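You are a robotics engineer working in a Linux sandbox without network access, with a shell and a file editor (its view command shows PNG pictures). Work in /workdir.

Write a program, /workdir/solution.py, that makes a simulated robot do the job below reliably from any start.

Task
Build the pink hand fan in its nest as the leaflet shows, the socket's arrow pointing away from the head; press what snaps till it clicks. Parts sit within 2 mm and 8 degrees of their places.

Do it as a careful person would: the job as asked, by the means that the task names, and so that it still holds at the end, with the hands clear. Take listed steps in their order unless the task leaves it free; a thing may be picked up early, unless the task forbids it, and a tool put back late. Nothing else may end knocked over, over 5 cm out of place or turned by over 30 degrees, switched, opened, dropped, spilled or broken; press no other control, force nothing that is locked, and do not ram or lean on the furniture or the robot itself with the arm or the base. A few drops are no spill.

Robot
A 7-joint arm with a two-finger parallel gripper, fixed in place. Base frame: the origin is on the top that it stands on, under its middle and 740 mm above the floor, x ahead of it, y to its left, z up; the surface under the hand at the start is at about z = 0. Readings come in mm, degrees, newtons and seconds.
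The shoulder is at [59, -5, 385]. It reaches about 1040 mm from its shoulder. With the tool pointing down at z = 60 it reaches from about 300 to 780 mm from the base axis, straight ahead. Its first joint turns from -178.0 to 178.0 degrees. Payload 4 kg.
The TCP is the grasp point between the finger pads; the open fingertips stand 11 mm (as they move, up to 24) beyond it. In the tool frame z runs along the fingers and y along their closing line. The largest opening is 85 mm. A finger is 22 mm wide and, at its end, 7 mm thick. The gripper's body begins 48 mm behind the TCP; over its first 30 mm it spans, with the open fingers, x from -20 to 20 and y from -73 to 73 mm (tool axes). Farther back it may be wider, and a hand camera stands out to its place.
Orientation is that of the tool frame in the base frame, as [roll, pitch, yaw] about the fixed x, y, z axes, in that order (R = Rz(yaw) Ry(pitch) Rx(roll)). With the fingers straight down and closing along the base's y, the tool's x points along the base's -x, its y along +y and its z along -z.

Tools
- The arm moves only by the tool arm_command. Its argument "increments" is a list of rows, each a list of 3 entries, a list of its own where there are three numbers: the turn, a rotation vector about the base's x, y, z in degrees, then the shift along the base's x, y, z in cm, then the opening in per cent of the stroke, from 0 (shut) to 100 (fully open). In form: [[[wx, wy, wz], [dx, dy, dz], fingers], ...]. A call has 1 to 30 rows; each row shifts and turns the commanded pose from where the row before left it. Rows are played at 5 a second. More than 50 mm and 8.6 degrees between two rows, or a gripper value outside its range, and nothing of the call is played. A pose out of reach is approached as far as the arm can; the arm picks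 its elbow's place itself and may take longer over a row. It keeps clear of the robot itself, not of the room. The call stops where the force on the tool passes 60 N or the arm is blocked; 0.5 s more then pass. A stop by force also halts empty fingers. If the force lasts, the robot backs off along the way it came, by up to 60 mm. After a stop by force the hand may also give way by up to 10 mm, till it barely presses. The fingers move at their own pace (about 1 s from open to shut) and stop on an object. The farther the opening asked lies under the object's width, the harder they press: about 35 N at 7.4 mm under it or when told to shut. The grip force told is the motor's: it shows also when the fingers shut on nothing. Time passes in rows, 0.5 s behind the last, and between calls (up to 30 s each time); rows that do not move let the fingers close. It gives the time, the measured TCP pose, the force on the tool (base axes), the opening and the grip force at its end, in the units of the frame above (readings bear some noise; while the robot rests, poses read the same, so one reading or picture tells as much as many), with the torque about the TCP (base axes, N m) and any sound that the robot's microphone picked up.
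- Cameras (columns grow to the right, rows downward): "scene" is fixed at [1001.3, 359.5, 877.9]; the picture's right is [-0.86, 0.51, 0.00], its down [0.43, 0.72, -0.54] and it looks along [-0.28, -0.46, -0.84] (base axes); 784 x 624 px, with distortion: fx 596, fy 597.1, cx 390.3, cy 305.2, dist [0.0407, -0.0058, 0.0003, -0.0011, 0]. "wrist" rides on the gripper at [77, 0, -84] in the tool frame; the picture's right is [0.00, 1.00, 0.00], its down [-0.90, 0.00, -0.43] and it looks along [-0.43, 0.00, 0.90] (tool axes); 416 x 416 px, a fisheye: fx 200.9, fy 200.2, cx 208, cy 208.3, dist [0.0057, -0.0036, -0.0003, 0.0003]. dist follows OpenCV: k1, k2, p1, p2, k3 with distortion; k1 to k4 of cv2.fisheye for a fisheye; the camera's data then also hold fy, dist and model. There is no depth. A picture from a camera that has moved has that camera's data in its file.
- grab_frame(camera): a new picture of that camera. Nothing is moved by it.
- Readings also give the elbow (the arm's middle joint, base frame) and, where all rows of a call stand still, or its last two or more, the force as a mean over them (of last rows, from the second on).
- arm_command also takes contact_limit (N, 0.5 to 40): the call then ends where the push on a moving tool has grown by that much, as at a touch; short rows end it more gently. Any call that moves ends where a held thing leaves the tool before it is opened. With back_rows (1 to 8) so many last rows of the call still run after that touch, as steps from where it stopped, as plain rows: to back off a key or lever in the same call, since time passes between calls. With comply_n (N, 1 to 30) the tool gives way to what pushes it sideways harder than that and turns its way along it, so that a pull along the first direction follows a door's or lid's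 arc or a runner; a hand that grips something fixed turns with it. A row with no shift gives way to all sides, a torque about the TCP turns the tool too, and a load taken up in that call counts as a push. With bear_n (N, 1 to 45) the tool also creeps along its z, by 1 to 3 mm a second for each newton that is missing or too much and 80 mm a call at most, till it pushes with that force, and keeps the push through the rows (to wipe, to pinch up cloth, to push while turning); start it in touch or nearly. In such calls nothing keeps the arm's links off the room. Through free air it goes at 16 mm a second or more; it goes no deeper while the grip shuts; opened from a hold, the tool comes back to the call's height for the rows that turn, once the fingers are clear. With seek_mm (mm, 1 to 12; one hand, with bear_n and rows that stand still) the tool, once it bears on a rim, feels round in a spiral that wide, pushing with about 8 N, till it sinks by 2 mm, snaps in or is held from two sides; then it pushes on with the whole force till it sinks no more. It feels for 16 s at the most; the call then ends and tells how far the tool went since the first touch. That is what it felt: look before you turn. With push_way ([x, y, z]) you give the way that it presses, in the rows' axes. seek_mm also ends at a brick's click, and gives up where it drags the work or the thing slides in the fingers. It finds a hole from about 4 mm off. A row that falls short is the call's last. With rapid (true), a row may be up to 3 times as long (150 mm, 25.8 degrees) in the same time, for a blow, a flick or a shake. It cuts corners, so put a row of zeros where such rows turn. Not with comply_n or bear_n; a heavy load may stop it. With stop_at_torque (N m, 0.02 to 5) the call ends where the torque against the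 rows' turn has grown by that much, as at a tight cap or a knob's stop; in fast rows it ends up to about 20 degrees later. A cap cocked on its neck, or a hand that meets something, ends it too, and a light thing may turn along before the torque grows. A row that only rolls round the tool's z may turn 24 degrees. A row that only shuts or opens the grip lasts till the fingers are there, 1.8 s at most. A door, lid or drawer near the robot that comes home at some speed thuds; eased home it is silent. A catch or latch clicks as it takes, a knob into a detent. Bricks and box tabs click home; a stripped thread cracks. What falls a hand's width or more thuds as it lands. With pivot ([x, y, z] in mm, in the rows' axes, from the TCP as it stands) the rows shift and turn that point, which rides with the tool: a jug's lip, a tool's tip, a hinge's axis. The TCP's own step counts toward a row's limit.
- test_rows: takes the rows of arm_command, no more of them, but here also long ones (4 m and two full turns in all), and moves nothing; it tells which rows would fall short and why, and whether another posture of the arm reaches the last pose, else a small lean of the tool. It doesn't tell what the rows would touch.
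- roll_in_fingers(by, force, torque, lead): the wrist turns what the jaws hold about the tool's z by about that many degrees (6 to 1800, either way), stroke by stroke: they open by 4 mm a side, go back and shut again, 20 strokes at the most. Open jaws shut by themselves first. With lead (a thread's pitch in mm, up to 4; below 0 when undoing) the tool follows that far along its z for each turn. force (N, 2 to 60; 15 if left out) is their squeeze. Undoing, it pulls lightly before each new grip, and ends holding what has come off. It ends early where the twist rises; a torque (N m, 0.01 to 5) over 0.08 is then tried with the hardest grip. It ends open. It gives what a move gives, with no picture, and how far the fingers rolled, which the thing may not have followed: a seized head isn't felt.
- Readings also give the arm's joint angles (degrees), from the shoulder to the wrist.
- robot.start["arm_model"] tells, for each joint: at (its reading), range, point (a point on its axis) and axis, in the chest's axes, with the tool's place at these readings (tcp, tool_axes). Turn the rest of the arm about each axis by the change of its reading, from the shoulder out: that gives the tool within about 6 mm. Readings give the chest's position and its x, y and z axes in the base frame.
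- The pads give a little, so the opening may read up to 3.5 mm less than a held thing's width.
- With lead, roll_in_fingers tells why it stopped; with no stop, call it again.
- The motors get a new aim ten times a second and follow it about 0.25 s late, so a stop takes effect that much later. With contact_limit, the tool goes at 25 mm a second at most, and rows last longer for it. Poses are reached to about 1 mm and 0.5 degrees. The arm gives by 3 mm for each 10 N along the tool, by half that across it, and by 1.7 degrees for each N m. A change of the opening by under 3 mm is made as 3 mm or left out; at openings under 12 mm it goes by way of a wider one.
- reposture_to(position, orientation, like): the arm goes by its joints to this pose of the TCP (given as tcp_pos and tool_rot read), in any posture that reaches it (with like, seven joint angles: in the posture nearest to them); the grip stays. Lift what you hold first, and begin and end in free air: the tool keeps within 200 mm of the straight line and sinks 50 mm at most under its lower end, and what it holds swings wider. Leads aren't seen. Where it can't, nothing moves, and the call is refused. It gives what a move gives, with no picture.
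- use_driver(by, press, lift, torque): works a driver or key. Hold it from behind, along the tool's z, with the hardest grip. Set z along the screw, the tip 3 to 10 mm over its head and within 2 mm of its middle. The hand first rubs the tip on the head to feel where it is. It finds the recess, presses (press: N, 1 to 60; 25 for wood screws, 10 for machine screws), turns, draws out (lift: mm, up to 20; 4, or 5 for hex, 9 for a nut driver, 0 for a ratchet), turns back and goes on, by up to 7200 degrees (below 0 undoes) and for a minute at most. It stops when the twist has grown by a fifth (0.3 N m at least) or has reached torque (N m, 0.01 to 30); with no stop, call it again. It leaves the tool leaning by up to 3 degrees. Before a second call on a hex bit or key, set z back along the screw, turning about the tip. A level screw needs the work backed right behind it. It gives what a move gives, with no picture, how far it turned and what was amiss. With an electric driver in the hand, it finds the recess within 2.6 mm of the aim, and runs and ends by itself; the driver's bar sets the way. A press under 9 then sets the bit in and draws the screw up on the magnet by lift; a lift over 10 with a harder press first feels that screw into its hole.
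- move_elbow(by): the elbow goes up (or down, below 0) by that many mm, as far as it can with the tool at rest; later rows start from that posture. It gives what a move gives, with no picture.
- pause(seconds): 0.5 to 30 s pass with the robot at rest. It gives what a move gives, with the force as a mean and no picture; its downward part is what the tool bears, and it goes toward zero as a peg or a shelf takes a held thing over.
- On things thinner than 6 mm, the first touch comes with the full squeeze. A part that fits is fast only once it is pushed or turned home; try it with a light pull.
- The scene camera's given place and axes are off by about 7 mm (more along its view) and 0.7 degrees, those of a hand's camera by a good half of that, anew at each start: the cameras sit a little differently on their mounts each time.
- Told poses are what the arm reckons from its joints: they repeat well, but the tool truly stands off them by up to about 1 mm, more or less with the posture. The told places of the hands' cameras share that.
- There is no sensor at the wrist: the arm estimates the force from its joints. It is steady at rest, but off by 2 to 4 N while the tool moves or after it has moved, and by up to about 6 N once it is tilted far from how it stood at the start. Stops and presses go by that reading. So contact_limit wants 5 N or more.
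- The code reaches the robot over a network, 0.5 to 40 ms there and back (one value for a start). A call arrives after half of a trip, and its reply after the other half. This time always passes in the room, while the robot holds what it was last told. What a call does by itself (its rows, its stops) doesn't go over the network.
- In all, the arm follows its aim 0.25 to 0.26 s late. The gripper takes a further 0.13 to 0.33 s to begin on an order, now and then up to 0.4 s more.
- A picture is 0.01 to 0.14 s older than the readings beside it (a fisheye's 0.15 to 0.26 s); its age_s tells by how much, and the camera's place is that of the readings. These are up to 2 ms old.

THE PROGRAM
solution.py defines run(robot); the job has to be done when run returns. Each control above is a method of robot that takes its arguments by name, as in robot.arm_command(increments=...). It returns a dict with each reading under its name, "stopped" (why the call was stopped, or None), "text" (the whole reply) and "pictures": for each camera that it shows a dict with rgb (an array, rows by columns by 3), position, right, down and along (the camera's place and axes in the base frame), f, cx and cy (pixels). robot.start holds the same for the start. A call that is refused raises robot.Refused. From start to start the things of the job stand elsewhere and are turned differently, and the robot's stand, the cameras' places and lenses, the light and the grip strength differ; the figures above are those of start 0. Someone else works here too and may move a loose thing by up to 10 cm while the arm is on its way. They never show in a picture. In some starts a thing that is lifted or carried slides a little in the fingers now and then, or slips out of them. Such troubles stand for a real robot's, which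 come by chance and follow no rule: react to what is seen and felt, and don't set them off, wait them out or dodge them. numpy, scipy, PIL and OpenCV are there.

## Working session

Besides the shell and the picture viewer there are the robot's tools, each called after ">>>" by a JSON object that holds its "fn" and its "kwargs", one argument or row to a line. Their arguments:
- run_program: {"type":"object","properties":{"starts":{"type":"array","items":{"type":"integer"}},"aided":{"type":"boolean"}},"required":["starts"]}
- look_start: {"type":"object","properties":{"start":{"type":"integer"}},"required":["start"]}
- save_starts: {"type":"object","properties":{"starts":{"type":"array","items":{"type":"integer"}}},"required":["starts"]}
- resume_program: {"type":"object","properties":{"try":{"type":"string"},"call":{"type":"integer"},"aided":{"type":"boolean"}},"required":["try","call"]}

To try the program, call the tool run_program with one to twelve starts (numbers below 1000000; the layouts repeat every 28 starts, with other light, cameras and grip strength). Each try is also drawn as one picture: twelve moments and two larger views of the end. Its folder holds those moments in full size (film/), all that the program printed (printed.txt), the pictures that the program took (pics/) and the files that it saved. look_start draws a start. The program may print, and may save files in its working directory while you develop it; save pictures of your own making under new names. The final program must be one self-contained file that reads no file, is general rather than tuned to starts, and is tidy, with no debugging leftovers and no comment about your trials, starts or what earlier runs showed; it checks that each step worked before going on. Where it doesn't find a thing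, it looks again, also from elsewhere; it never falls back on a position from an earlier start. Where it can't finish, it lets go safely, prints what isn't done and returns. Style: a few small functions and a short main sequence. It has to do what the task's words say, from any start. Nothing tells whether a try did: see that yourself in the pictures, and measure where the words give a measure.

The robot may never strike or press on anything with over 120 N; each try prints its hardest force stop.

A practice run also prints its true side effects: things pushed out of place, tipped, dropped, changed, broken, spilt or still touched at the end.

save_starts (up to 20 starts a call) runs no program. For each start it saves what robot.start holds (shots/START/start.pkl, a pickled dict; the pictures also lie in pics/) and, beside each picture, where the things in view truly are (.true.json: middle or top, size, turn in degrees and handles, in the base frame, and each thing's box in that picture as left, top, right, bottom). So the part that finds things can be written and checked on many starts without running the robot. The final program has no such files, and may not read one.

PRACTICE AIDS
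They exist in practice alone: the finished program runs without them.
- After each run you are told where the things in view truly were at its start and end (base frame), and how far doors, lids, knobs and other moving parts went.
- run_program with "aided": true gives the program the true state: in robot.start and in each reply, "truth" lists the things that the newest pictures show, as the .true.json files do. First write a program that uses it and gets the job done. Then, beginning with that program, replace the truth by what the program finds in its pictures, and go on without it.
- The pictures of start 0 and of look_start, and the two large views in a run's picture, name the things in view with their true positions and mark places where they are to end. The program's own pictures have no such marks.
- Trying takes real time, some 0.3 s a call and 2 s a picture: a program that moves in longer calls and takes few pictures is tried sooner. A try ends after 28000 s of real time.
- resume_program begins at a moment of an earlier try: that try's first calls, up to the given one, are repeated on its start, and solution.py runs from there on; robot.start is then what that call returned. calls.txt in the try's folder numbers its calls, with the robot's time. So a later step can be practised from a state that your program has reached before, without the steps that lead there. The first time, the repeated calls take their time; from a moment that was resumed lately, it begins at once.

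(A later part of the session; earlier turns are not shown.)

>>> {"fn": "run_program", "kwargs": {
  "starts": [212,213,214,215,216,217,218,219,220,221,222,223],
  "aided": false
}}

```text
start 212: the program ran to its end; ended at 371 s after 141 calls; force stops 0; side effects: none; picture: runs/077_start212/film.png
truly, at the start (base frame, mm): ribbed handle shell middle [680.0, -223.0, 11.0], turned 90.0 degrees; charging socket block middle [680.0, -333.0, 14.0], turned 90.0 degrees; fan battery cell middle [585.0, 76.0, 9.0], turned 94.0 degrees; switch board middle [612.0, -178.0, 10.0], turned 90.0 degrees; head housing middle [775.0, 234.0, 31.0], turned 94.0 degrees; small motor middle [784.0, 329.0, 19.0], turned 94.0 degrees; front grille middle [646.0, 213.0, 8.0], turned 94.0 degrees; cell clip middle [612.0, -248.0, 11.0], turned 90.0 degrees; button cap middle [612.0, -318.0, 10.0], turned 90.0 degrees; loose impeller middle [720.0, 312.0, 12.0], turned 94.0 degrees; display cap middle [711.0, 219.0, 8.0], turned 94.0 degrees; front ring middle [637.0, 303.0, 9.0], turned 94.0 degrees; handle cover middle [547.0, -248.0, 13.0], turned 90.0 degrees; boxed wrist strap middle [334.0, 346.0, 14.0], turned 90.0 degrees; boxed wrist strap middle [336.0, 397.0, 14.0], turned 89.0 degrees; boxed wrist strap middle [336.0, 449.0, 14.0], turned 88.0 degrees
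truly, at the end (base frame, mm): ribbed handle shell middle [696.0, -245.0, 11.0], turned 91.0 degrees; charging socket block middle [670.0, -333.0, 14.0], turned 91.0 degrees; fan battery cell middle [585.0, 76.0, 9.0], turned 94.0 degrees; switch board middle [600.0, -179.0, 10.0], turned 91.0 degrees; head housing middle [775.0, 234.0, 31.0], turned 94.0 degrees; small motor middle [784.0, 329.0, 19.0], turned 94.0 degrees; front grille middle [646.0, 213.0, 8.0], turned 94.0 degrees; cell clip middle [601.0, -249.0, 11.0], turned 91.0 degrees; button cap middle [602.0, -319.0, 10.0], turned 91.0 degrees; loose impeller middle [720.0, 312.0, 12.0], turned 94.0 degrees; display cap middle [711.0, 219.0, 8.0], turned 94.0 degrees; front ring middle [637.0, 303.0, 9.0], turned 94.0 degrees; handle cover middle [536.0, -249.0, 13.0], turned 91.0 degrees; handle parts tray middle [604.0, -249.0, 7.0], turned 91.0 degrees
Trying again, as the handle shell could not be gripped.
Trying again, as the handle shell could not be gripped.
Trying again, as the handle shell could not be gripped.
Trying again, as the handle shell could not be gripped.
Trying again, as the handle shell could not be gripped.
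Trying again, as the handle shell could not be gripped.
Trying again, as the handle shell could not be gripped.
Trying again, as the handle shell could not be gripped.
Not done, as the handle shell was not found. Still to fit: handle shell, socket block, battery cell, cell clip, switch board, button cap, head housing, motor, impeller, front grille, display cap, front ring, handle cover

start 213: the program ran to its end; ended at 505 s after 294 calls; force stops 0; side effects: none; picture: runs/077_start213/film.png
truly, at the start (base frame, mm): ribbed handle shell middle [722.0, -367.0, 11.0], turned 88.0 degrees; charging socket block middle [718.0, -477.0, 14.0], turned 88.0 degrees; fan battery cell middle [578.0, -142.0, 9.0], turned 69.0 degrees; switch board middle [656.0, -319.0, 10.0], turned 88.0 degrees; head housing middle [762.0, 102.0, 31.0], turned 98.0 degrees; small motor middle [763.0, 198.0, 19.0], turned 98.0 degrees; front grille middle [635.0, 71.0, 8.0], turned 98.0 degrees; cell clip middle [653.0, -389.0, 11.0], turned 88.0 degrees; button cap middle [650.0, -459.0, 10.0], turned 88.0 degrees; loose impeller middle [700.0, 176.0, 12.0], turned 98.0 degrees; display cap middle [699.0, 82.0, 8.0], turned 98.0 degrees; front ring middle [619.0, 159.0, 9.0], turned 98.0 degrees; handle cover middle [588.0, -386.0, 13.0], turned 88.0 degrees; boxed wrist strap middle [384.0, 196.0, 14.0], turned 90.0 degrees; boxed wrist strap middle [313.0, 196.0, 14.0], turned 90.0 degrees; boxed wrist strap middle [386.0, 247.0, 14.0], turned 89.0 degrees
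truly, at the end (base frame, mm): ribbed handle shell middle [715.0, -163.0, 32.0], turned 90.0 degrees; head housing middle [715.0, -77.0, 35.0], turned 89.0 degrees; front grille middle [716.0, -67.0, 62.0], turned 89.0 degrees; button cap middle [716.0, -129.0, 47.0], turned 89.0 degrees; loose impeller middle [715.0, -67.0, 49.0], turned 90.0 degrees; display cap middle [716.0, -67.0, 65.0], turned 91.0 degrees; front ring middle [715.0, -67.0, 63.0], turned 90.0 degrees; handle cover middle [715.0, -163.0, 42.0], turned 90.0 degrees; handle parts tray middle [656.0, -389.0, 7.0], turned 88.0 degrees; head parts tray middle [693.0, 125.0, 7.0], turned 98.0 degrees; hand fan leaflet middle [386.0, -88.0, 133.0], turned 87.0 degrees
The fan is built.

start 214: the program ran to its end; ended at 517 s after 292 calls; force stops 0; side effects: none; picture: runs/077_start214/film.png
truly, at the start (base frame, mm): ribbed handle shell middle [699.0, -370.0, 11.0], turned 92.0 degrees; charging socket block middle [703.0, -480.0, 14.0], turned 92.0 degrees; fan battery cell middle [568.0, -101.0, 9.0], turned 102.0 degrees; switch board middle [630.0, -327.0, 10.0], turned 92.0 degrees; head housing middle [703.0, 95.0, 31.0], turned 60.0 degrees; small motor middle [763.0, 170.0, 19.0], turned 60.0 degrees; front grille middle [584.0, 149.0, 8.0], turned 60.0 degrees; cell clip middle [632.0, -397.0, 11.0], turned 92.0 degrees; button cap middle [634.0, -467.0, 10.0], turned 92.0 degrees; loose impeller middle [700.0, 191.0, 12.0], turned 60.0 degrees; display cap middle [642.0, 118.0, 8.0], turned 60.0 degrees; front ring middle [626.0, 228.0, 9.0], turned 60.0 degrees; handle cover middle [567.0, -399.0, 13.0], turned 92.0 degrees; hand fan leaflet middle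 [363.0, -93.0, 133.0], turned 95.0 degrees; handle parts tray middle [635.0, -397.0, 7.0], turned 92.0 degrees
truly, at the end (base frame, mm): ribbed handle shell middle [665.0, -163.0, 32.0], turned 90.0 degrees; head housing middle [665.0, -77.0, 35.0], turned 90.0 degrees; front grille middle [665.0, -67.0, 62.0], turned 89.0 degrees; button cap middle [665.0, -129.0, 47.0], turned 90.0 degrees; loose impeller middle [665.0, -67.0, 49.0], turned 90.0 degrees; display cap middle [665.0, -67.0, 65.0], turned 90.0 degrees; front ring middle [665.0, -67.0, 63.0], turned 90.0 degrees; handle cover middle [665.0, -163.0, 42.0], turned 90.0 degrees; handle parts tray middle [635.0, -397.0, 7.0], turned 92.0 degrees; hand fan leaflet middle [363.0, -93.0, 133.0], turned 95.0 degrees; head parts tray middle [663.0, 156.0, 7.0], turned 60.0 degrees
The fan is built.

start 215: the program ran to its end; ended at 456 s after 264 calls; force stops 0; side effects: none; picture: runs/077_start215/film.png
truly, at the start (base frame, mm): ribbed handle shell middle [702.0, -218.0, 11.0], turned 89.0 degrees; charging socket block middle [699.0, -328.0, 14.0], turned 89.0 degrees; fan battery cell middle [547.0, 69.0, 9.0], turned 100.0 degrees; switch board middle [635.0, -171.0, 10.0], turned 89.0 degrees; head housing middle [720.0, 276.0, 31.0], turned 118.0 degrees; small motor middle [689.0, 366.0, 19.0], turned 118.0 degrees; front grille middle [612.0, 203.0, 8.0], turned 118.0 degrees; cell clip middle [633.0, -241.0, 11.0], turned 89.0 degrees; button cap middle [631.0, -311.0, 10.0], turned 89.0 degrees; loose impeller middle [638.0, 324.0, 12.0], turned 118.0 degrees; display cap middle [668.0, 236.0, 8.0], turned 118.0 degrees; front ring middle [567.0, 282.0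, 9.0], turned 118.0 degrees; handle cover middle [568.0, -240.0, 13.0], turned 89.0 degrees; hand fan leaflet middle [367.0, -92.0, 133.0], turned 95.0 degrees; handle parts tray middle [636.0, -241.0, 7.0], turned 89.0 degrees
truly, at the end (base frame, mm): ribbed handle shell middle [665.0, -13.0, 32.0], turned 90.0 degrees; head housing middle [665.0, 74.0, 35.0], turned 90.0 degrees; front grille middle [666.0, 83.0, 62.0], turned 90.0 degrees; button cap middle [665.0, 21.0, 47.0], turned 90.0 degrees; loose impeller middle [665.0, 84.0, 49.0], turned 91.0 degrees; display cap middle [666.0, 83.0, 66.0], turned 90.0 degrees; front ring middle [665.0, 84.0, 63.0], turned 90.0 degrees; handle cover middle [665.0, -13.0, 42.0], turned 90.0 degrees; handle parts tray middle [636.0, -241.0, 7.0], turned 89.0 degrees; hand fan leaflet middle [367.0, -92.0, 133.0], turned 95.0 degrees; head parts tray middle [648.0, 274.0, 7.0], turned 118.0 degrees
The fan is built.

start 216: the program ran to its end; ended at 760 s after 410 calls; force stops 0; side effects: none; picture: runs/077_start216/film.png
truly, at the start (base frame, mm): ribbed handle shell middle [701.0, -218.0, 11.0], turned 87.0 degrees; charging socket block middle [696.0, -328.0, 14.0], turned 87.0 degrees; fan battery cell middle [541.0, 41.0, 9.0], turned 94.0 degrees; switch board middle [636.0, -169.0, 10.0], turned 87.0 degrees; head housing middle [757.0, 236.0, 31.0], turned 63.0 degrees; small motor middle [813.0, 314.0, 19.0], turned 63.0 degrees; front grille middle [635.0, 284.0, 8.0], turned 63.0 degrees; cell clip middle [632.0, -239.0, 11.0], turned 87.0 degrees; button cap middle [629.0, -309.0, 10.0], turned 87.0 degrees; loose impeller middle [749.0, 332.0, 12.0], turned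 63.0 degrees; display cap middle [694.0, 256.0, 8.0], turned 63.0 degrees; front ring middle [673.0, 366.0, 9.0], turned 63.0 degrees; handle cover middle [567.0, -236.0, 13.0], turned 87.0 degrees; handle parts tray middle [635.0, -240.0, 7.0], turned 87.0 degrees; hand fan leaflet middle [337.0, -45.0, 133.0], turned 91.0 degrees
truly, at the end (base frame, mm): ribbed handle shell middle [665.0, -14.0, 32.0], turned 90.0 degrees; head housing middle [665.0, 73.0, 35.0], turned 90.0 degrees; front grille middle [665.0, 82.0, 62.0], turned 90.0 degrees; button cap middle [665.0, 21.0, 47.0], turned 89.0 degrees; loose impeller middle [665.0, 83.0, 49.0], turned 89.0 degrees; display cap middle [665.0, 82.0, 65.0], turned 90.0 degrees; front ring middle [665.0, 83.0, 63.0], turned 136.0 degrees; handle cover middle [665.0, -14.0, 42.0], turned 90.0 degrees; handle parts tray middle [635.0, -240.0, 7.0], turned 87.0 degrees; hand fan leaflet middle [337.0, -45.0, 133.0], turned 91.0 degrees; head parts tray middle [714.0, 295.0, 7.0], turned 63.0 degrees
Trying again, as the front ring was lost on its way.
Trying again, as the front ring was not in its place.
Trying again, as the handle cover stuck above its seat.
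The fan is built.

start 217: the program ran to its end; ended at 486 s after 280 calls; force stops 0; side effects: none; picture: runs/077_start217/film.png
truly, at the start (base frame, mm): ribbed handle shell middle [683.0, -272.0, 11.0], turned 91.0 degrees; charging socket block middle [685.0, -382.0, 14.0], turned 91.0 degrees; fan battery cell middle [560.0, -12.0, 9.0], turned 72.0 degrees; switch board middle [614.0, -228.0, 10.0], turned 91.0 degrees; head housing middle [676.0, 192.0, 31.0], turned 99.0 degrees; small motor middle [676.0, 288.0, 19.0], turned 99.0 degrees; front grille middle [550.0, 160.0, 8.0], turned 99.0 degrees; cell clip middle [615.0, -298.0, 11.0], turned 91.0 degrees; button cap middle [617.0, -368.0, 10.0], turned 91.0 degrees; loose impeller middle [614.0, 265.0, 12.0], turned 99.0 degrees; display cap middle [614.0, 172.0, 8.0], turned 99.0 degrees; front ring middle [533.0, 248.0, 9.0], turned 99.0 degrees; handle cover middle [550.0, -299.0, 13.0], turned 91.0 degrees; hand fan leaflet middle [368.0, -165.0, 133.0], turned 85.0 degrees; handle parts tray middle [618.0, -298.0, 7.0], turned 91.0 degrees
truly, at the end (base frame, mm): ribbed handle shell middle [666.0, -64.0, 32.0], turned 90.0 degrees; head housing middle [665.0, 23.0, 35.0], turned 90.0 degrees; front grille middle [665.0, 32.0, 62.0], turned 89.0 degrees; button cap middle [665.0, -29.0, 47.0], turned 91.0 degrees; loose impeller middle [665.0, 33.0, 49.0], turned 90.0 degrees; display cap middle [665.0, 32.0, 65.0], turned 90.0 degrees; front ring middle [665.0, 33.0, 63.0], turned 90.0 degrees; handle cover middle [666.0, -64.0, 42.0], turned 90.0 degrees; handle parts tray middle [618.0, -298.0, 7.0], turned 91.0 degrees; hand fan leaflet middle [368.0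, -165.0, 133.0], turned 85.0 degrees; head parts tray middle [607.0, 214.0, 7.0], turned 99.0 degrees
Trying again, as the battery cell was lost on its way.
The fan is built.

start 218: the program ran to its end; ended at 548 s after 307 calls; force stops 0; side effects: none; picture: runs/077_start218/film.png
truly, at the start (base frame, mm): ribbed handle shell middle [628.0, -324.0, 11.0], turned 85.0 degrees; charging socket block middle [618.0, -433.0, 14.0], turned 85.0 degrees; fan battery cell middle [517.0, -23.0, 9.0], turned 79.0 degrees; switch board middle [564.0, -273.0, 10.0], turned 85.0 degrees; head housing middle [663.0, 156.0, 31.0], turned 63.0 degrees; small motor middle [719.0, 234.0, 19.0], turned 63.0 degrees; front grille middle [541.0, 204.0, 8.0], turned 63.0 degrees; cell clip middle [558.0, -342.0, 11.0], turned 85.0 degrees; button cap middle [551.0, -412.0, 10.0], turned 85.0 degrees; loose impeller middle [655.0, 252.0, 12.0], turned 63.0 degrees; display cap middle [600.0, 176.0, 8.0], turned 63.0 degrees; front ring middle [579.0, 286.0, 9.0], turned 63.0 degrees; handle cover middle [493.0, -336.0, 13.0], turned 85.0 degrees; head parts tray middle [619.0, 215.0, 7.0], turned 63.0 degrees; boxed wrist strap middle [284.0, 246.0, 14.0], turned 90.0 degrees; boxed wrist strap middle [286.0, 297.0, 14.0], turned 89.0 degrees
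truly, at the end (base frame, mm): ribbed handle shell middle [615.0, -112.0, 32.0], turned 90.0 degrees; head housing middle [615.0, -27.0, 35.0], turned 90.0 degrees; front grille middle [615.0, -16.0, 62.0], turned 90.0 degrees; button cap middle [615.0, -78.0, 47.0], turned 86.0 degrees; loose impeller middle [615.0, -17.0, 49.0], turned 90.0 degrees; display cap middle [615.0, -16.0, 65.0], turned 90.0 degrees; front ring middle [615.0, -17.0, 63.0], turned 90.0 degrees; handle cover middle [615.0, -112.0, 42.0], turned 90.0 degrees; handle parts tray middle [561.0, -343.0, 7.0], turned 85.0 degrees; hand fan leaflet middle [288.0, -92.0, 133.0], turned 93.0 degrees; head parts tray middle [619.0, 215.0, 7.0], turned 63.0 degrees
Trying again, as the switch board was lost on its way.
Trying again, as the switch board was not in its place.
Trying again, as the switch board was lost on its way.
The fan is built.

start 219: the program ran to its end; ended at 484 s after 281 calls; force stops 0; side effects: none; picture: runs/077_start219/film.png
truly, at the start (base frame, mm): ribbed handle shell middle [685.0, -217.0, 11.0], turned 87.0 degrees; charging socket block middle [679.0, -327.0, 14.0], turned 87.0 degrees; fan battery cell middle [522.0, 30.0, 9.0], turned 93.0 degrees; switch board middle [619.0, -168.0, 10.0], turned 87.0 degrees; head housing middle [761.0, 255.0, 31.0], turned 82.0 degrees; small motor middle [788.0, 347.0, 19.0], turned 82.0 degrees; front grille middle [630.0, 260.0, 8.0], turned 82.0 degrees; cell clip middle [616.0, -238.0, 11.0], turned 87.0 degrees; button cap middle [612.0, -308.0, 10.0], turned 87.0 degrees; loose impeller middle [722.0, 342.0, 12.0], turned 82.0 degrees; display cap middle [695.0, 253.0, 8.0], turned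 82.0 degrees; front ring middle [639.0, 349.0, 9.0], turned 82.0 degrees; handle cover middle [551.0, -235.0, 13.0], turned 87.0 degrees; hand fan leaflet middle [373.0, 83.0, 133.0], turned 87.0 degrees; boxed wrist strap middle [334.0, 346.0, 14.0], turned 90.0 degrees; boxed wrist strap middle [263.0, 346.0, 14.0], turned 90.0 degrees
truly, at the end (base frame, mm): ribbed handle shell middle [665.0, -13.0, 32.0], turned 90.0 degrees; head housing middle [665.0, 73.0, 35.0], turned 89.0 degrees; front grille middle [665.0, 83.0, 62.0], turned 89.0 degrees; button cap middle [665.0, 22.0, 47.0], turned 91.0 degrees; loose impeller middle [665.0, 83.0, 49.0], turned 88.0 degrees; display cap middle [665.0, 83.0, 65.0], turned 90.0 degrees; front ring middle [665.0, 83.0, 63.0], turned 90.0 degrees; handle cover middle [665.0, -13.0, 42.0], turned 90.0 degrees; handle parts tray middle [619.0, -238.0, 7.0], turned 87.0 degrees; hand fan leaflet middle [373.0, 83.0, 133.0], turned 87.0 degrees; head parts tray middle [701.0, 296.0, 7.0], turned 82.0 degrees
The fan is built.

start 220: the program ran to its end; ended at 515 s after 284 calls; force stops 0; side effects: none; picture: runs/077_start220/film.png
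truly, at the start (base frame, mm): ribbed handle shell middle [679.0, -269.0, 11.0], turned 89.0 degrees; charging socket block middle [678.0, -379.0, 14.0], turned 89.0 degrees; fan battery cell middle [467.0, -100.0, 9.0], turned 89.0 degrees; switch board middle [612.0, -224.0, 10.0], turned 89.0 degrees; head housing middle [712.0, 227.0, 31.0], turned 90.0 degrees; small motor middle [727.0, 321.0, 19.0], turned 90.0 degrees; front grille middle [582.0, 215.0, 8.0], turned 90.0 degrees; cell clip middle [611.0, -294.0, 11.0], turned 89.0 degrees; button cap middle [610.0, -364.0, 10.0], turned 89.0 degrees; loose impeller middle [662.0, 309.0, 12.0], turned 90.0 degrees; display cap middle [647.0, 217.0, 8.0], turned 90.0 degrees; front ring middle [579.0, 305.0, 9.0], turned 90.0 degrees; handle cover middle [546.0, -293.0, 13.0], turned 89.0 degrees; hand fan leaflet middle [303.0, -99.0, 133.0], turned 98.0 degrees; head parts tray middle [647.0, 260.0, 7.0], turned 90.0 degrees; boxed wrist strap middle [284.0, 296.0, 14.0], turned 90.0 degrees
truly, at the end (base frame, mm): ribbed handle shell middle [616.0, -62.0, 32.0], turned 90.0 degrees; head housing middle [615.0, 24.0, 35.0], turned 90.0 degrees; front grille middle [615.0, 33.0, 62.0], turned 90.0 degrees; button cap middle [616.0, -28.0, 47.0], turned 90.0 degrees; loose impeller middle [615.0, 34.0, 49.0], turned 89.0 degrees; display cap middle [615.0, 33.0, 65.0], turned 90.0 degrees; front ring middle [615.0, 33.0, 63.0], turned 90.0 degrees; handle cover middle [616.0, -62.0, 42.0], turned 90.0 degrees; handle parts tray middle [614.0, -294.0, 7.0], turned 89.0 degrees; hand fan leaflet middle [303.0, -99.0, 133.0], turned 98.0 degrees; head parts tray middle [647.0, 260.0, 7.0], turned 90.0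 degrees
The fan is built.

start 221: the program ran to its end; ended at 466 s after 269 calls; force stops 0; side effects: none; picture: runs/077_start221/film.png
truly, at the start (base frame, mm): ribbed handle shell middle [676.0, -368.0, 11.0], turned 87.0 degrees; charging socket block middle [671.0, -478.0, 14.0], turned 87.0 degrees; fan battery cell middle [512.0, -193.0, 12.0], turned 90.0 degrees; switch board middle [611.0, -319.0, 10.0], turned 87.0 degrees; head housing middle [628.0, 111.0, 31.0], turned 85.0 degrees; small motor middle [650.0, 203.0, 19.0], turned 85.0 degrees; front grille middle [497.0, 109.0, 8.0], turned 85.0 degrees; cell clip middle [607.0, -389.0, 11.0], turned 87.0 degrees; button cap middle [604.0, -459.0, 10.0], turned 87.0 degrees; loose impeller middle [584.0, 196.0, 12.0], turned 85.0 degrees; display cap middle [562.0, 106.0, 8.0], turned 85.0 degrees; front ring middle [502.0, 199.0, 9.0], turned 85.0 degrees; handle cover middle [542.0, -386.0, 13.0], turned 87.0 degrees; hand fan leaflet middle [308.0, -206.0, 133.0], turned 83.0 degrees; head parts tray middle [566.0, 148.0, 7.0], turned 85.0 degrees; handle parts tray middle [610.0, -389.0, 7.0], turned 87.0 degrees
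truly, at the end (base frame, mm): ribbed handle shell middle [616.0, -163.0, 32.0], turned 90.0 degrees; head housing middle [615.0, -77.0, 35.0], turned 90.0 degrees; front grille middle [616.0, -67.0, 62.0], turned 90.0 degrees; button cap middle [616.0, -129.0, 47.0], turned 91.0 degrees; loose impeller middle [615.0, -67.0, 49.0], turned 89.0 degrees; display cap middle [616.0, -67.0, 65.0], turned 90.0 degrees; front ring middle [615.0, -67.0, 63.0], turned 90.0 degrees; handle cover middle [616.0, -163.0, 42.0], turned 90.0 degrees; handle parts tray middle [610.0, -389.0, 7.0], turned 87.0 degrees; hand fan leaflet middle [308.0, -206.0, 133.0], turned 83.0 degrees; head parts tray middle [566.0, 148.0, 7.0], turned 85.0 degrees
The fan is built.

start 222: the program ran to its end; ended at 555 s after 305 calls; force stops 0; side effects: none; picture: runs/077_start222/film.png
truly, at the start (base frame, mm): ribbed handle shell middle [680.0, -323.0, 11.0], turned 90.0 degrees; charging socket block middle [680.0, -433.0, 14.0], turned 90.0 degrees; fan battery cell middle [516.0, -154.0, 9.0], turned 99.0 degrees; switch board middle [612.0, -278.0, 10.0], turned 90.0 degrees; head housing middle [758.0, 152.0, 31.0], turned 100.0 degrees; small motor middle [756.0, 248.0, 19.0], turned 100.0 degrees; front grille middle [632.0, 116.0, 8.0], turned 100.0 degrees; cell clip middle [612.0, -348.0, 11.0], turned 90.0 degrees; button cap middle [612.0, -418.0, 10.0], turned 90.0 degrees; loose impeller middle [694.0, 223.0, 12.0], turned 100.0 degrees; display cap middle [696.0, 130.0, 8.0], turned 100.0 degrees; front ring middle [613.0, 204.0, 9.0], turned 100.0 degrees; handle cover middle [547.0, -348.0, 13.0], turned 90.0 degrees; boxed wrist strap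 middle [336.0, 297.0, 14.0], turned 89.0 degrees; boxed wrist strap middle [334.0, 246.0, 14.0], turned 90.0 degrees; boxed wrist strap middle [336.0, 349.0, 14.0], turned 88.0 degrees
truly, at the end (base frame, mm): ribbed handle shell middle [665.0, -113.0, 32.0], turned 90.0 degrees; head housing middle [665.0, -26.0, 35.0], turned 89.0 degrees; front grille middle [665.0, -17.0, 62.0], turned 89.0 degrees; button cap middle [665.0, -79.0, 47.0], turned 91.0 degrees; loose impeller middle [665.0, -16.0, 49.0], turned 90.0 degrees; display cap middle [665.0, -17.0, 65.0], turned 90.0 degrees; front ring middle [665.0, -17.0, 63.0], turned 90.0 degrees; handle cover middle [665.0, -113.0, 42.0], turned 91.0 degrees; handle parts tray middle [615.0, -348.0, 7.0], turned 90.0 degrees; hand fan leaflet middle [358.0, -151.0, 133.0], turned 83.0 degrees; head parts tray middle [688.0, 172.0, 7.0], turned 100.0 degrees
Trying again, as the battery cell could not be gripped.
The fan is built.

start 223: the program ran to its end; ended at 452 s after 261 calls; force stops 0; side effects: none; picture: runs/077_start223/film.png
truly, at the start (base frame, mm): ribbed handle shell middle [615.0, -319.0, 11.0], turned 88.0 degrees; charging socket block middle [612.0, -429.0, 14.0], turned 88.0 degrees; fan battery cell middle [512.0, -143.0, 12.0], turned 90.0 degrees; switch board middle [549.0, -272.0, 10.0], turned 88.0 degrees; head housing middle [711.0, 205.0, 31.0], turned 113.0 degrees; small motor middle [688.0, 298.0, 19.0], turned 113.0 degrees; front grille middle [596.0, 143.0, 8.0], turned 113.0 degrees; cell clip middle [546.0, -342.0, 11.0], turned 88.0 degrees; button cap middle [544.0, -412.0, 10.0], turned 88.0 degrees; loose impeller middle [633.0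, 261.0, 12.0], turned 113.0 degrees; display cap middle [655.0, 170.0, 8.0], turned 113.0 degrees; front ring middle [558.0, 225.0, 9.0], turned 113.0 degrees; handle cover middle [482.0, -340.0, 13.0], turned 88.0 degrees; handle parts tray middle [549.0, -342.0, 7.0], turned 88.0 degrees; hand fan leaflet middle [315.0, -32.0, 133.0], turned 90.0 degrees
truly, at the end (base frame, mm): ribbed handle shell middle [615.0, -113.0, 32.0], turned 90.0 degrees; head housing middle [615.0, -26.0, 35.0], turned 89.0 degrees; front grille middle [615.0, -17.0, 62.0], turned 89.0 degrees; button cap middle [614.0, -79.0, 47.0], turned 91.0 degrees; loose impeller middle [615.0, -16.0, 49.0], turned 89.0 degrees; display cap middle [615.0, -17.0, 65.0], turned 89.0 degrees; front ring middle [615.0, -17.0, 63.0], turned 89.0 degrees; handle cover middle [615.0, -113.0, 42.0], turned 90.0 degrees; handle parts tray middle [550.0, -342.0, 7.0], turned 88.0 degrees; hand fan leaflet middle [315.0, -32.0, 133.0], turned 90.0 degrees; head parts tray middle [638.0, 209.0, 7.0], turned 113.0 degrees
The fan is built.
```

View /workdir/runs/077_start212/film.png

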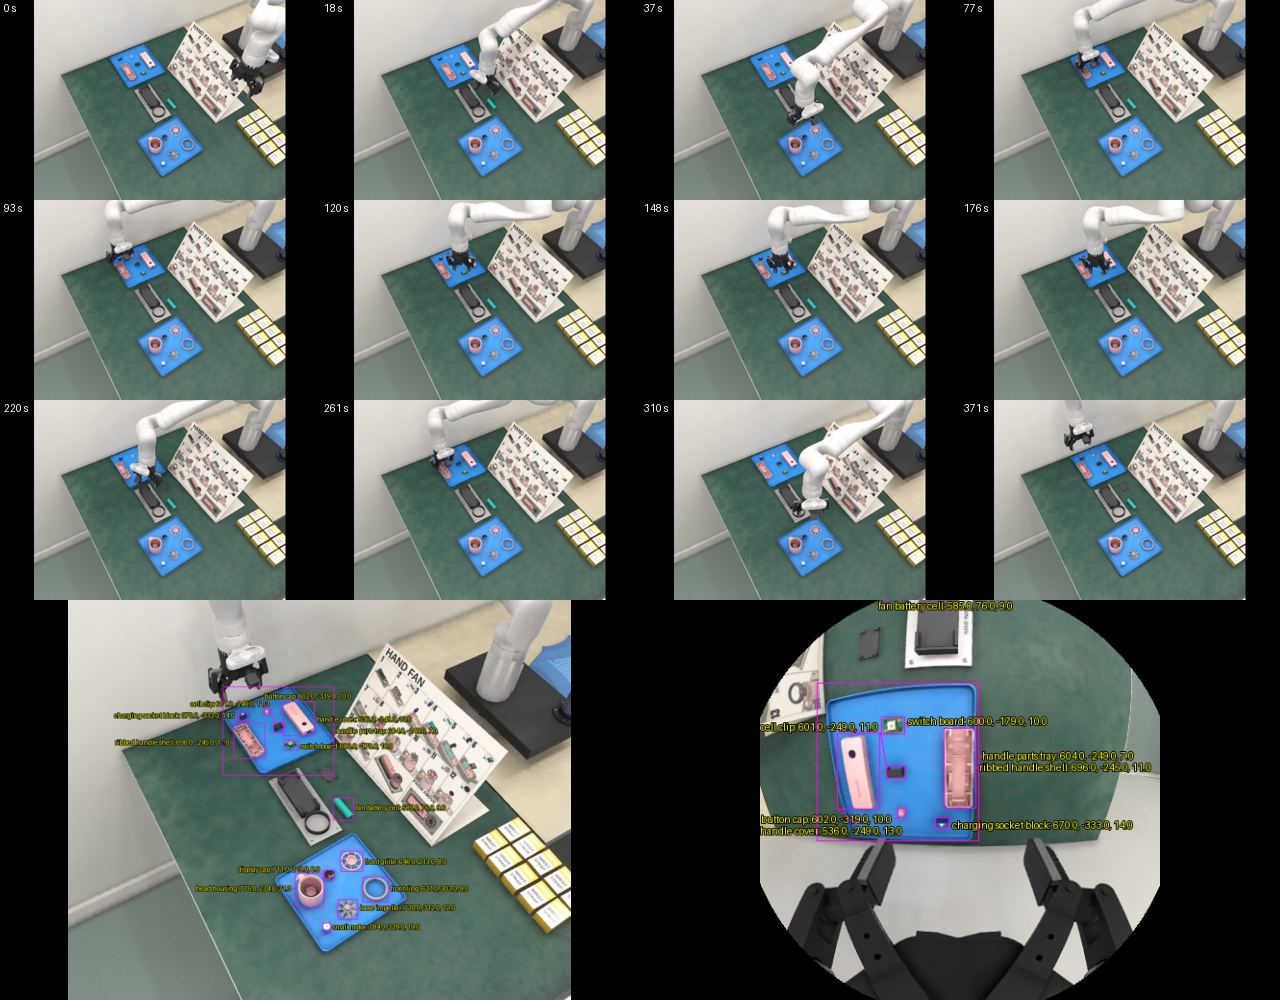

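```bash
cd /workdir; cut -c1-220 runs/077_start212/calls.txt | sed -n 15,70p; ls runs/077_start212/pics | head -60
```

```text
15 28.9 s grab_frame
16 31.2 s arm_command
17 31.2 s grab_frame
18 33.4 s arm_command
19 33.5 s grab_frame
20 36.6 s arm_command
21 36.7 s grab_frame
22 39.6 s arm_command
23 39.7 s grab_frame
24 42.4 s arm_command
25 42.5 s grab_frame
26 69.9 s arm_command
27 70.0 s grab_frame
28 71.7 s arm_command
29 71.8 s grab_frame
30 74.1 s arm_command
31 74.2 s grab_frame
32 76.6 s arm_command
33 78.2 s arm_command
34 79.8 s arm_command
35 81.2 s arm_command
36 82.5 s arm_command
37 85.8 s arm_command
38 85.9 s grab_frame
39 87.6 s arm_command
40 87.7 s grab_frame
41 91.0 s arm_command
42 91.0 s grab_frame
43 92.9 s arm_command
44 92.9 s grab_frame
45 95.3 s arm_command
46 96.8 s arm_command
47 102.5 s arm_command
48 104.1 s arm_command
49 107.6 s arm_command
50 107.7 s grab_frame
51 109.4 s arm_command
52 109.5 s grab_frame
53 112.0 s arm_command
54 112.0 s grab_frame
55 119.6 s arm_command
56 122.0 s arm_command
57 123.5 s arm_command
58 125.2 s arm_command
59 127.2 s arm_command
60 134.3 s arm_command
61 137.1 s arm_command
62 137.1 s grab_frame
63 138.8 s arm_command
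64 138.9 s grab_frame
65 147.6 s arm_command
66 150.1 s arm_command
67 152.6 s arm_command
68 154.3 s arm_command
69 156.1 s arm_command
70 163.8 s arm_command
000_scene.json
000_scene.png
000_wrist.json
000_wrist.png
007_wrist.json
007_wrist.png
009_wrist.json
009_wrist.png
012_wrist.json
012_wrist.png
014_wrist.json
014_wrist.png
017_wrist.json
017_wrist.png
019_wrist.json
019_wrist.png
022_wrist.json
022_wrist.png
024_wrist.json
024_wrist.png
027_wrist.json
027_wrist.png
029_wrist.json
029_wrist.png
032_wrist.json
032_wrist.png
035_wrist.json
035_wrist.png
037_wrist.json
037_wrist.png
039_wrist.json
039_wrist.png
048_wrist.json
048_wrist.png
051_wrist.json
051_wrist.png
053_wrist.json
053_wrist.png
056_wrist.json
056_wrist.png
063_wrist.json
063_wrist.png
066_wrist.json
066_wrist.png
068_wrist.json
068_wrist.png
079_wrist.json
079_wrist.png
081_wrist.json
081_wrist.png
092_wrist.json
092_wrist.png
094_wrist.json
094_wrist.png
104_wrist.json
104_wrist.png
106_wrist.json
106_wrist.png
116_wrist.json
116_wrist.png
```

```bash
cd /workdir && cat dev/main.py dev/dbg.py > solution.py; cat dev/mkres.py
```

```text
"""python3 dev/mkres.py RUN CALL NBUILT [NPARTS] [extra files]: solution.py that goes on from that call"""
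import sys,pickle,numpy as np
run,call,nb=sys.argv[1],int(sys.argv[2]),int(sys.argv[3]); npart=int(sys.argv[4]) if len(sys.argv)>4 else 13
L=[l for l in pickle.load(open(f'runs/{run}/log.pkl','rb')) if l[0]=='note' and l[1]<=call]
c=[l[2] for l in L if l[2][0]=='calibrated'][0]
stock={}
for l in L:
    if l[2][0]=='candidate' and l[1]<30: stock.setdefault(l[2][1],[list(map(float,l[2][3]))])
s=open('dev/main.py').read()+open('dev/dbg.py').read()+''.join(open(f).read() for f in sys.argv[5:])+f'''

def _run(robot):
    b=Builder(robot); b.nest=np.array({list(map(float,c[1]))}); b.arm.mount=np.array({list(map(float,c[2]))}); b.arm.home=b.nest; b.lie=b.nest[3]
    b.built=STEPS[:{nb}]; b.stock={{p:[np.array(x) for x in {stock}.get(p.name,[])] for p in STEPS}}
    b.arm.move(raised(b.arm.pose,to=max(120,b.arm.pose[2])),STROKE)
    b.rear_tray,b.front_tray=b.find_tray(-1),b.find_tray(1)
    try:
        for part in STEPS[{nb}:{nb}+{npart}]: b.fit(part)
        print('done')
    except Failed as t: print('failed',t)
    b.withdraw()
'''
open('solution.py','w').write(s)
```

>>> {"fn": "run_program", "kwargs": {
  "starts": [212],
  "aided": true
}}

```text
start 212: the program ran to its end; ended at 539 s after 303 calls; force stops 0; side effects: none; picture: runs/078_start212/film.png
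truly, at the start (base frame, mm): ribbed handle shell middle [680.0, -223.0, 11.0], turned 90.0 degrees; charging socket block middle [680.0, -333.0, 14.0], turned 90.0 degrees; fan battery cell middle [585.0, 76.0, 9.0], turned 94.0 degrees; switch board middle [612.0, -178.0, 10.0], turned 90.0 degrees; head housing middle [775.0, 234.0, 31.0], turned 94.0 degrees; small motor middle [784.0, 329.0, 19.0], turned 94.0 degrees; front grille middle [646.0, 213.0, 8.0], turned 94.0 degrees; cell clip middle [612.0, -248.0, 11.0], turned 90.0 degrees; button cap middle [612.0, -318.0, 10.0], turned 90.0 degrees; loose impeller middle [720.0, 312.0, 12.0], turned 94.0 degrees; display cap middle [711.0, 219.0, 8.0], turned 94.0 degrees; front ring middle [637.0, 303.0, 9.0], turned 94.0 degrees; handle cover middle [547.0, -248.0, 13.0], turned 90.0 degrees; boxed wrist strap middle [334.0, 346.0, 14.0], turned 90.0 degrees; boxed wrist strap middle [336.0, 397.0, 14.0], turned 89.0 degrees; boxed wrist strap middle [336.0, 449.0, 14.0], turned 88.0 degrees
truly, at the end (base frame, mm): ribbed handle shell middle [665.0, -13.0, 32.0], turned 90.0 degrees; head housing middle [665.0, 74.0, 35.0], turned 89.0 degrees; front grille middle [666.0, 84.0, 62.0], turned 90.0 degrees; button cap middle [665.0, 22.0, 47.0], turned 89.0 degrees; loose impeller middle [665.0, 84.0, 49.0], turned 90.0 degrees; display cap middle [666.0, 84.0, 65.0], turned 90.0 degrees; front ring middle [665.0, 83.0, 63.0], turned 90.0 degrees; handle cover middle [665.0, -13.0, 42.0], turned 90.0 degrees; handle parts tray middle [615.0, -248.0, 7.0], turned 90.0 degrees; hand fan leaflet middle [371.0, 60.0, 133.0], turned 93.0 degrees; head parts tray middle [708.0, 262.0, 7.0], turned 94.0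 degrees
Trying again, as the battery cell could not be gripped.
The fan is built.
```

```bash
cd /workdir && python3 - <<'E'
import cv2,numpy as np,json
P='runs/077_start212/pics/'
names=['039','048','051','053','056','063','066','068','079','081','092','104']
ims=[]
for n in names:
    im=cv2.imread(P+n+'_wrist.png'); cv2.putText(im,n,(5,20),0,0.7,(0,255,255),2); ims.append(im)
cv2.imwrite('v/a.png',np.vstack([np.hstack(ims[i:i+4]) for i in (0,4,8)]))
E
ls runs/077_start212; ls runs/077_start212/pics | grep -c true
```

```text
calls.txt
film
film.png
pics
printed.txt
solution.py
0
```

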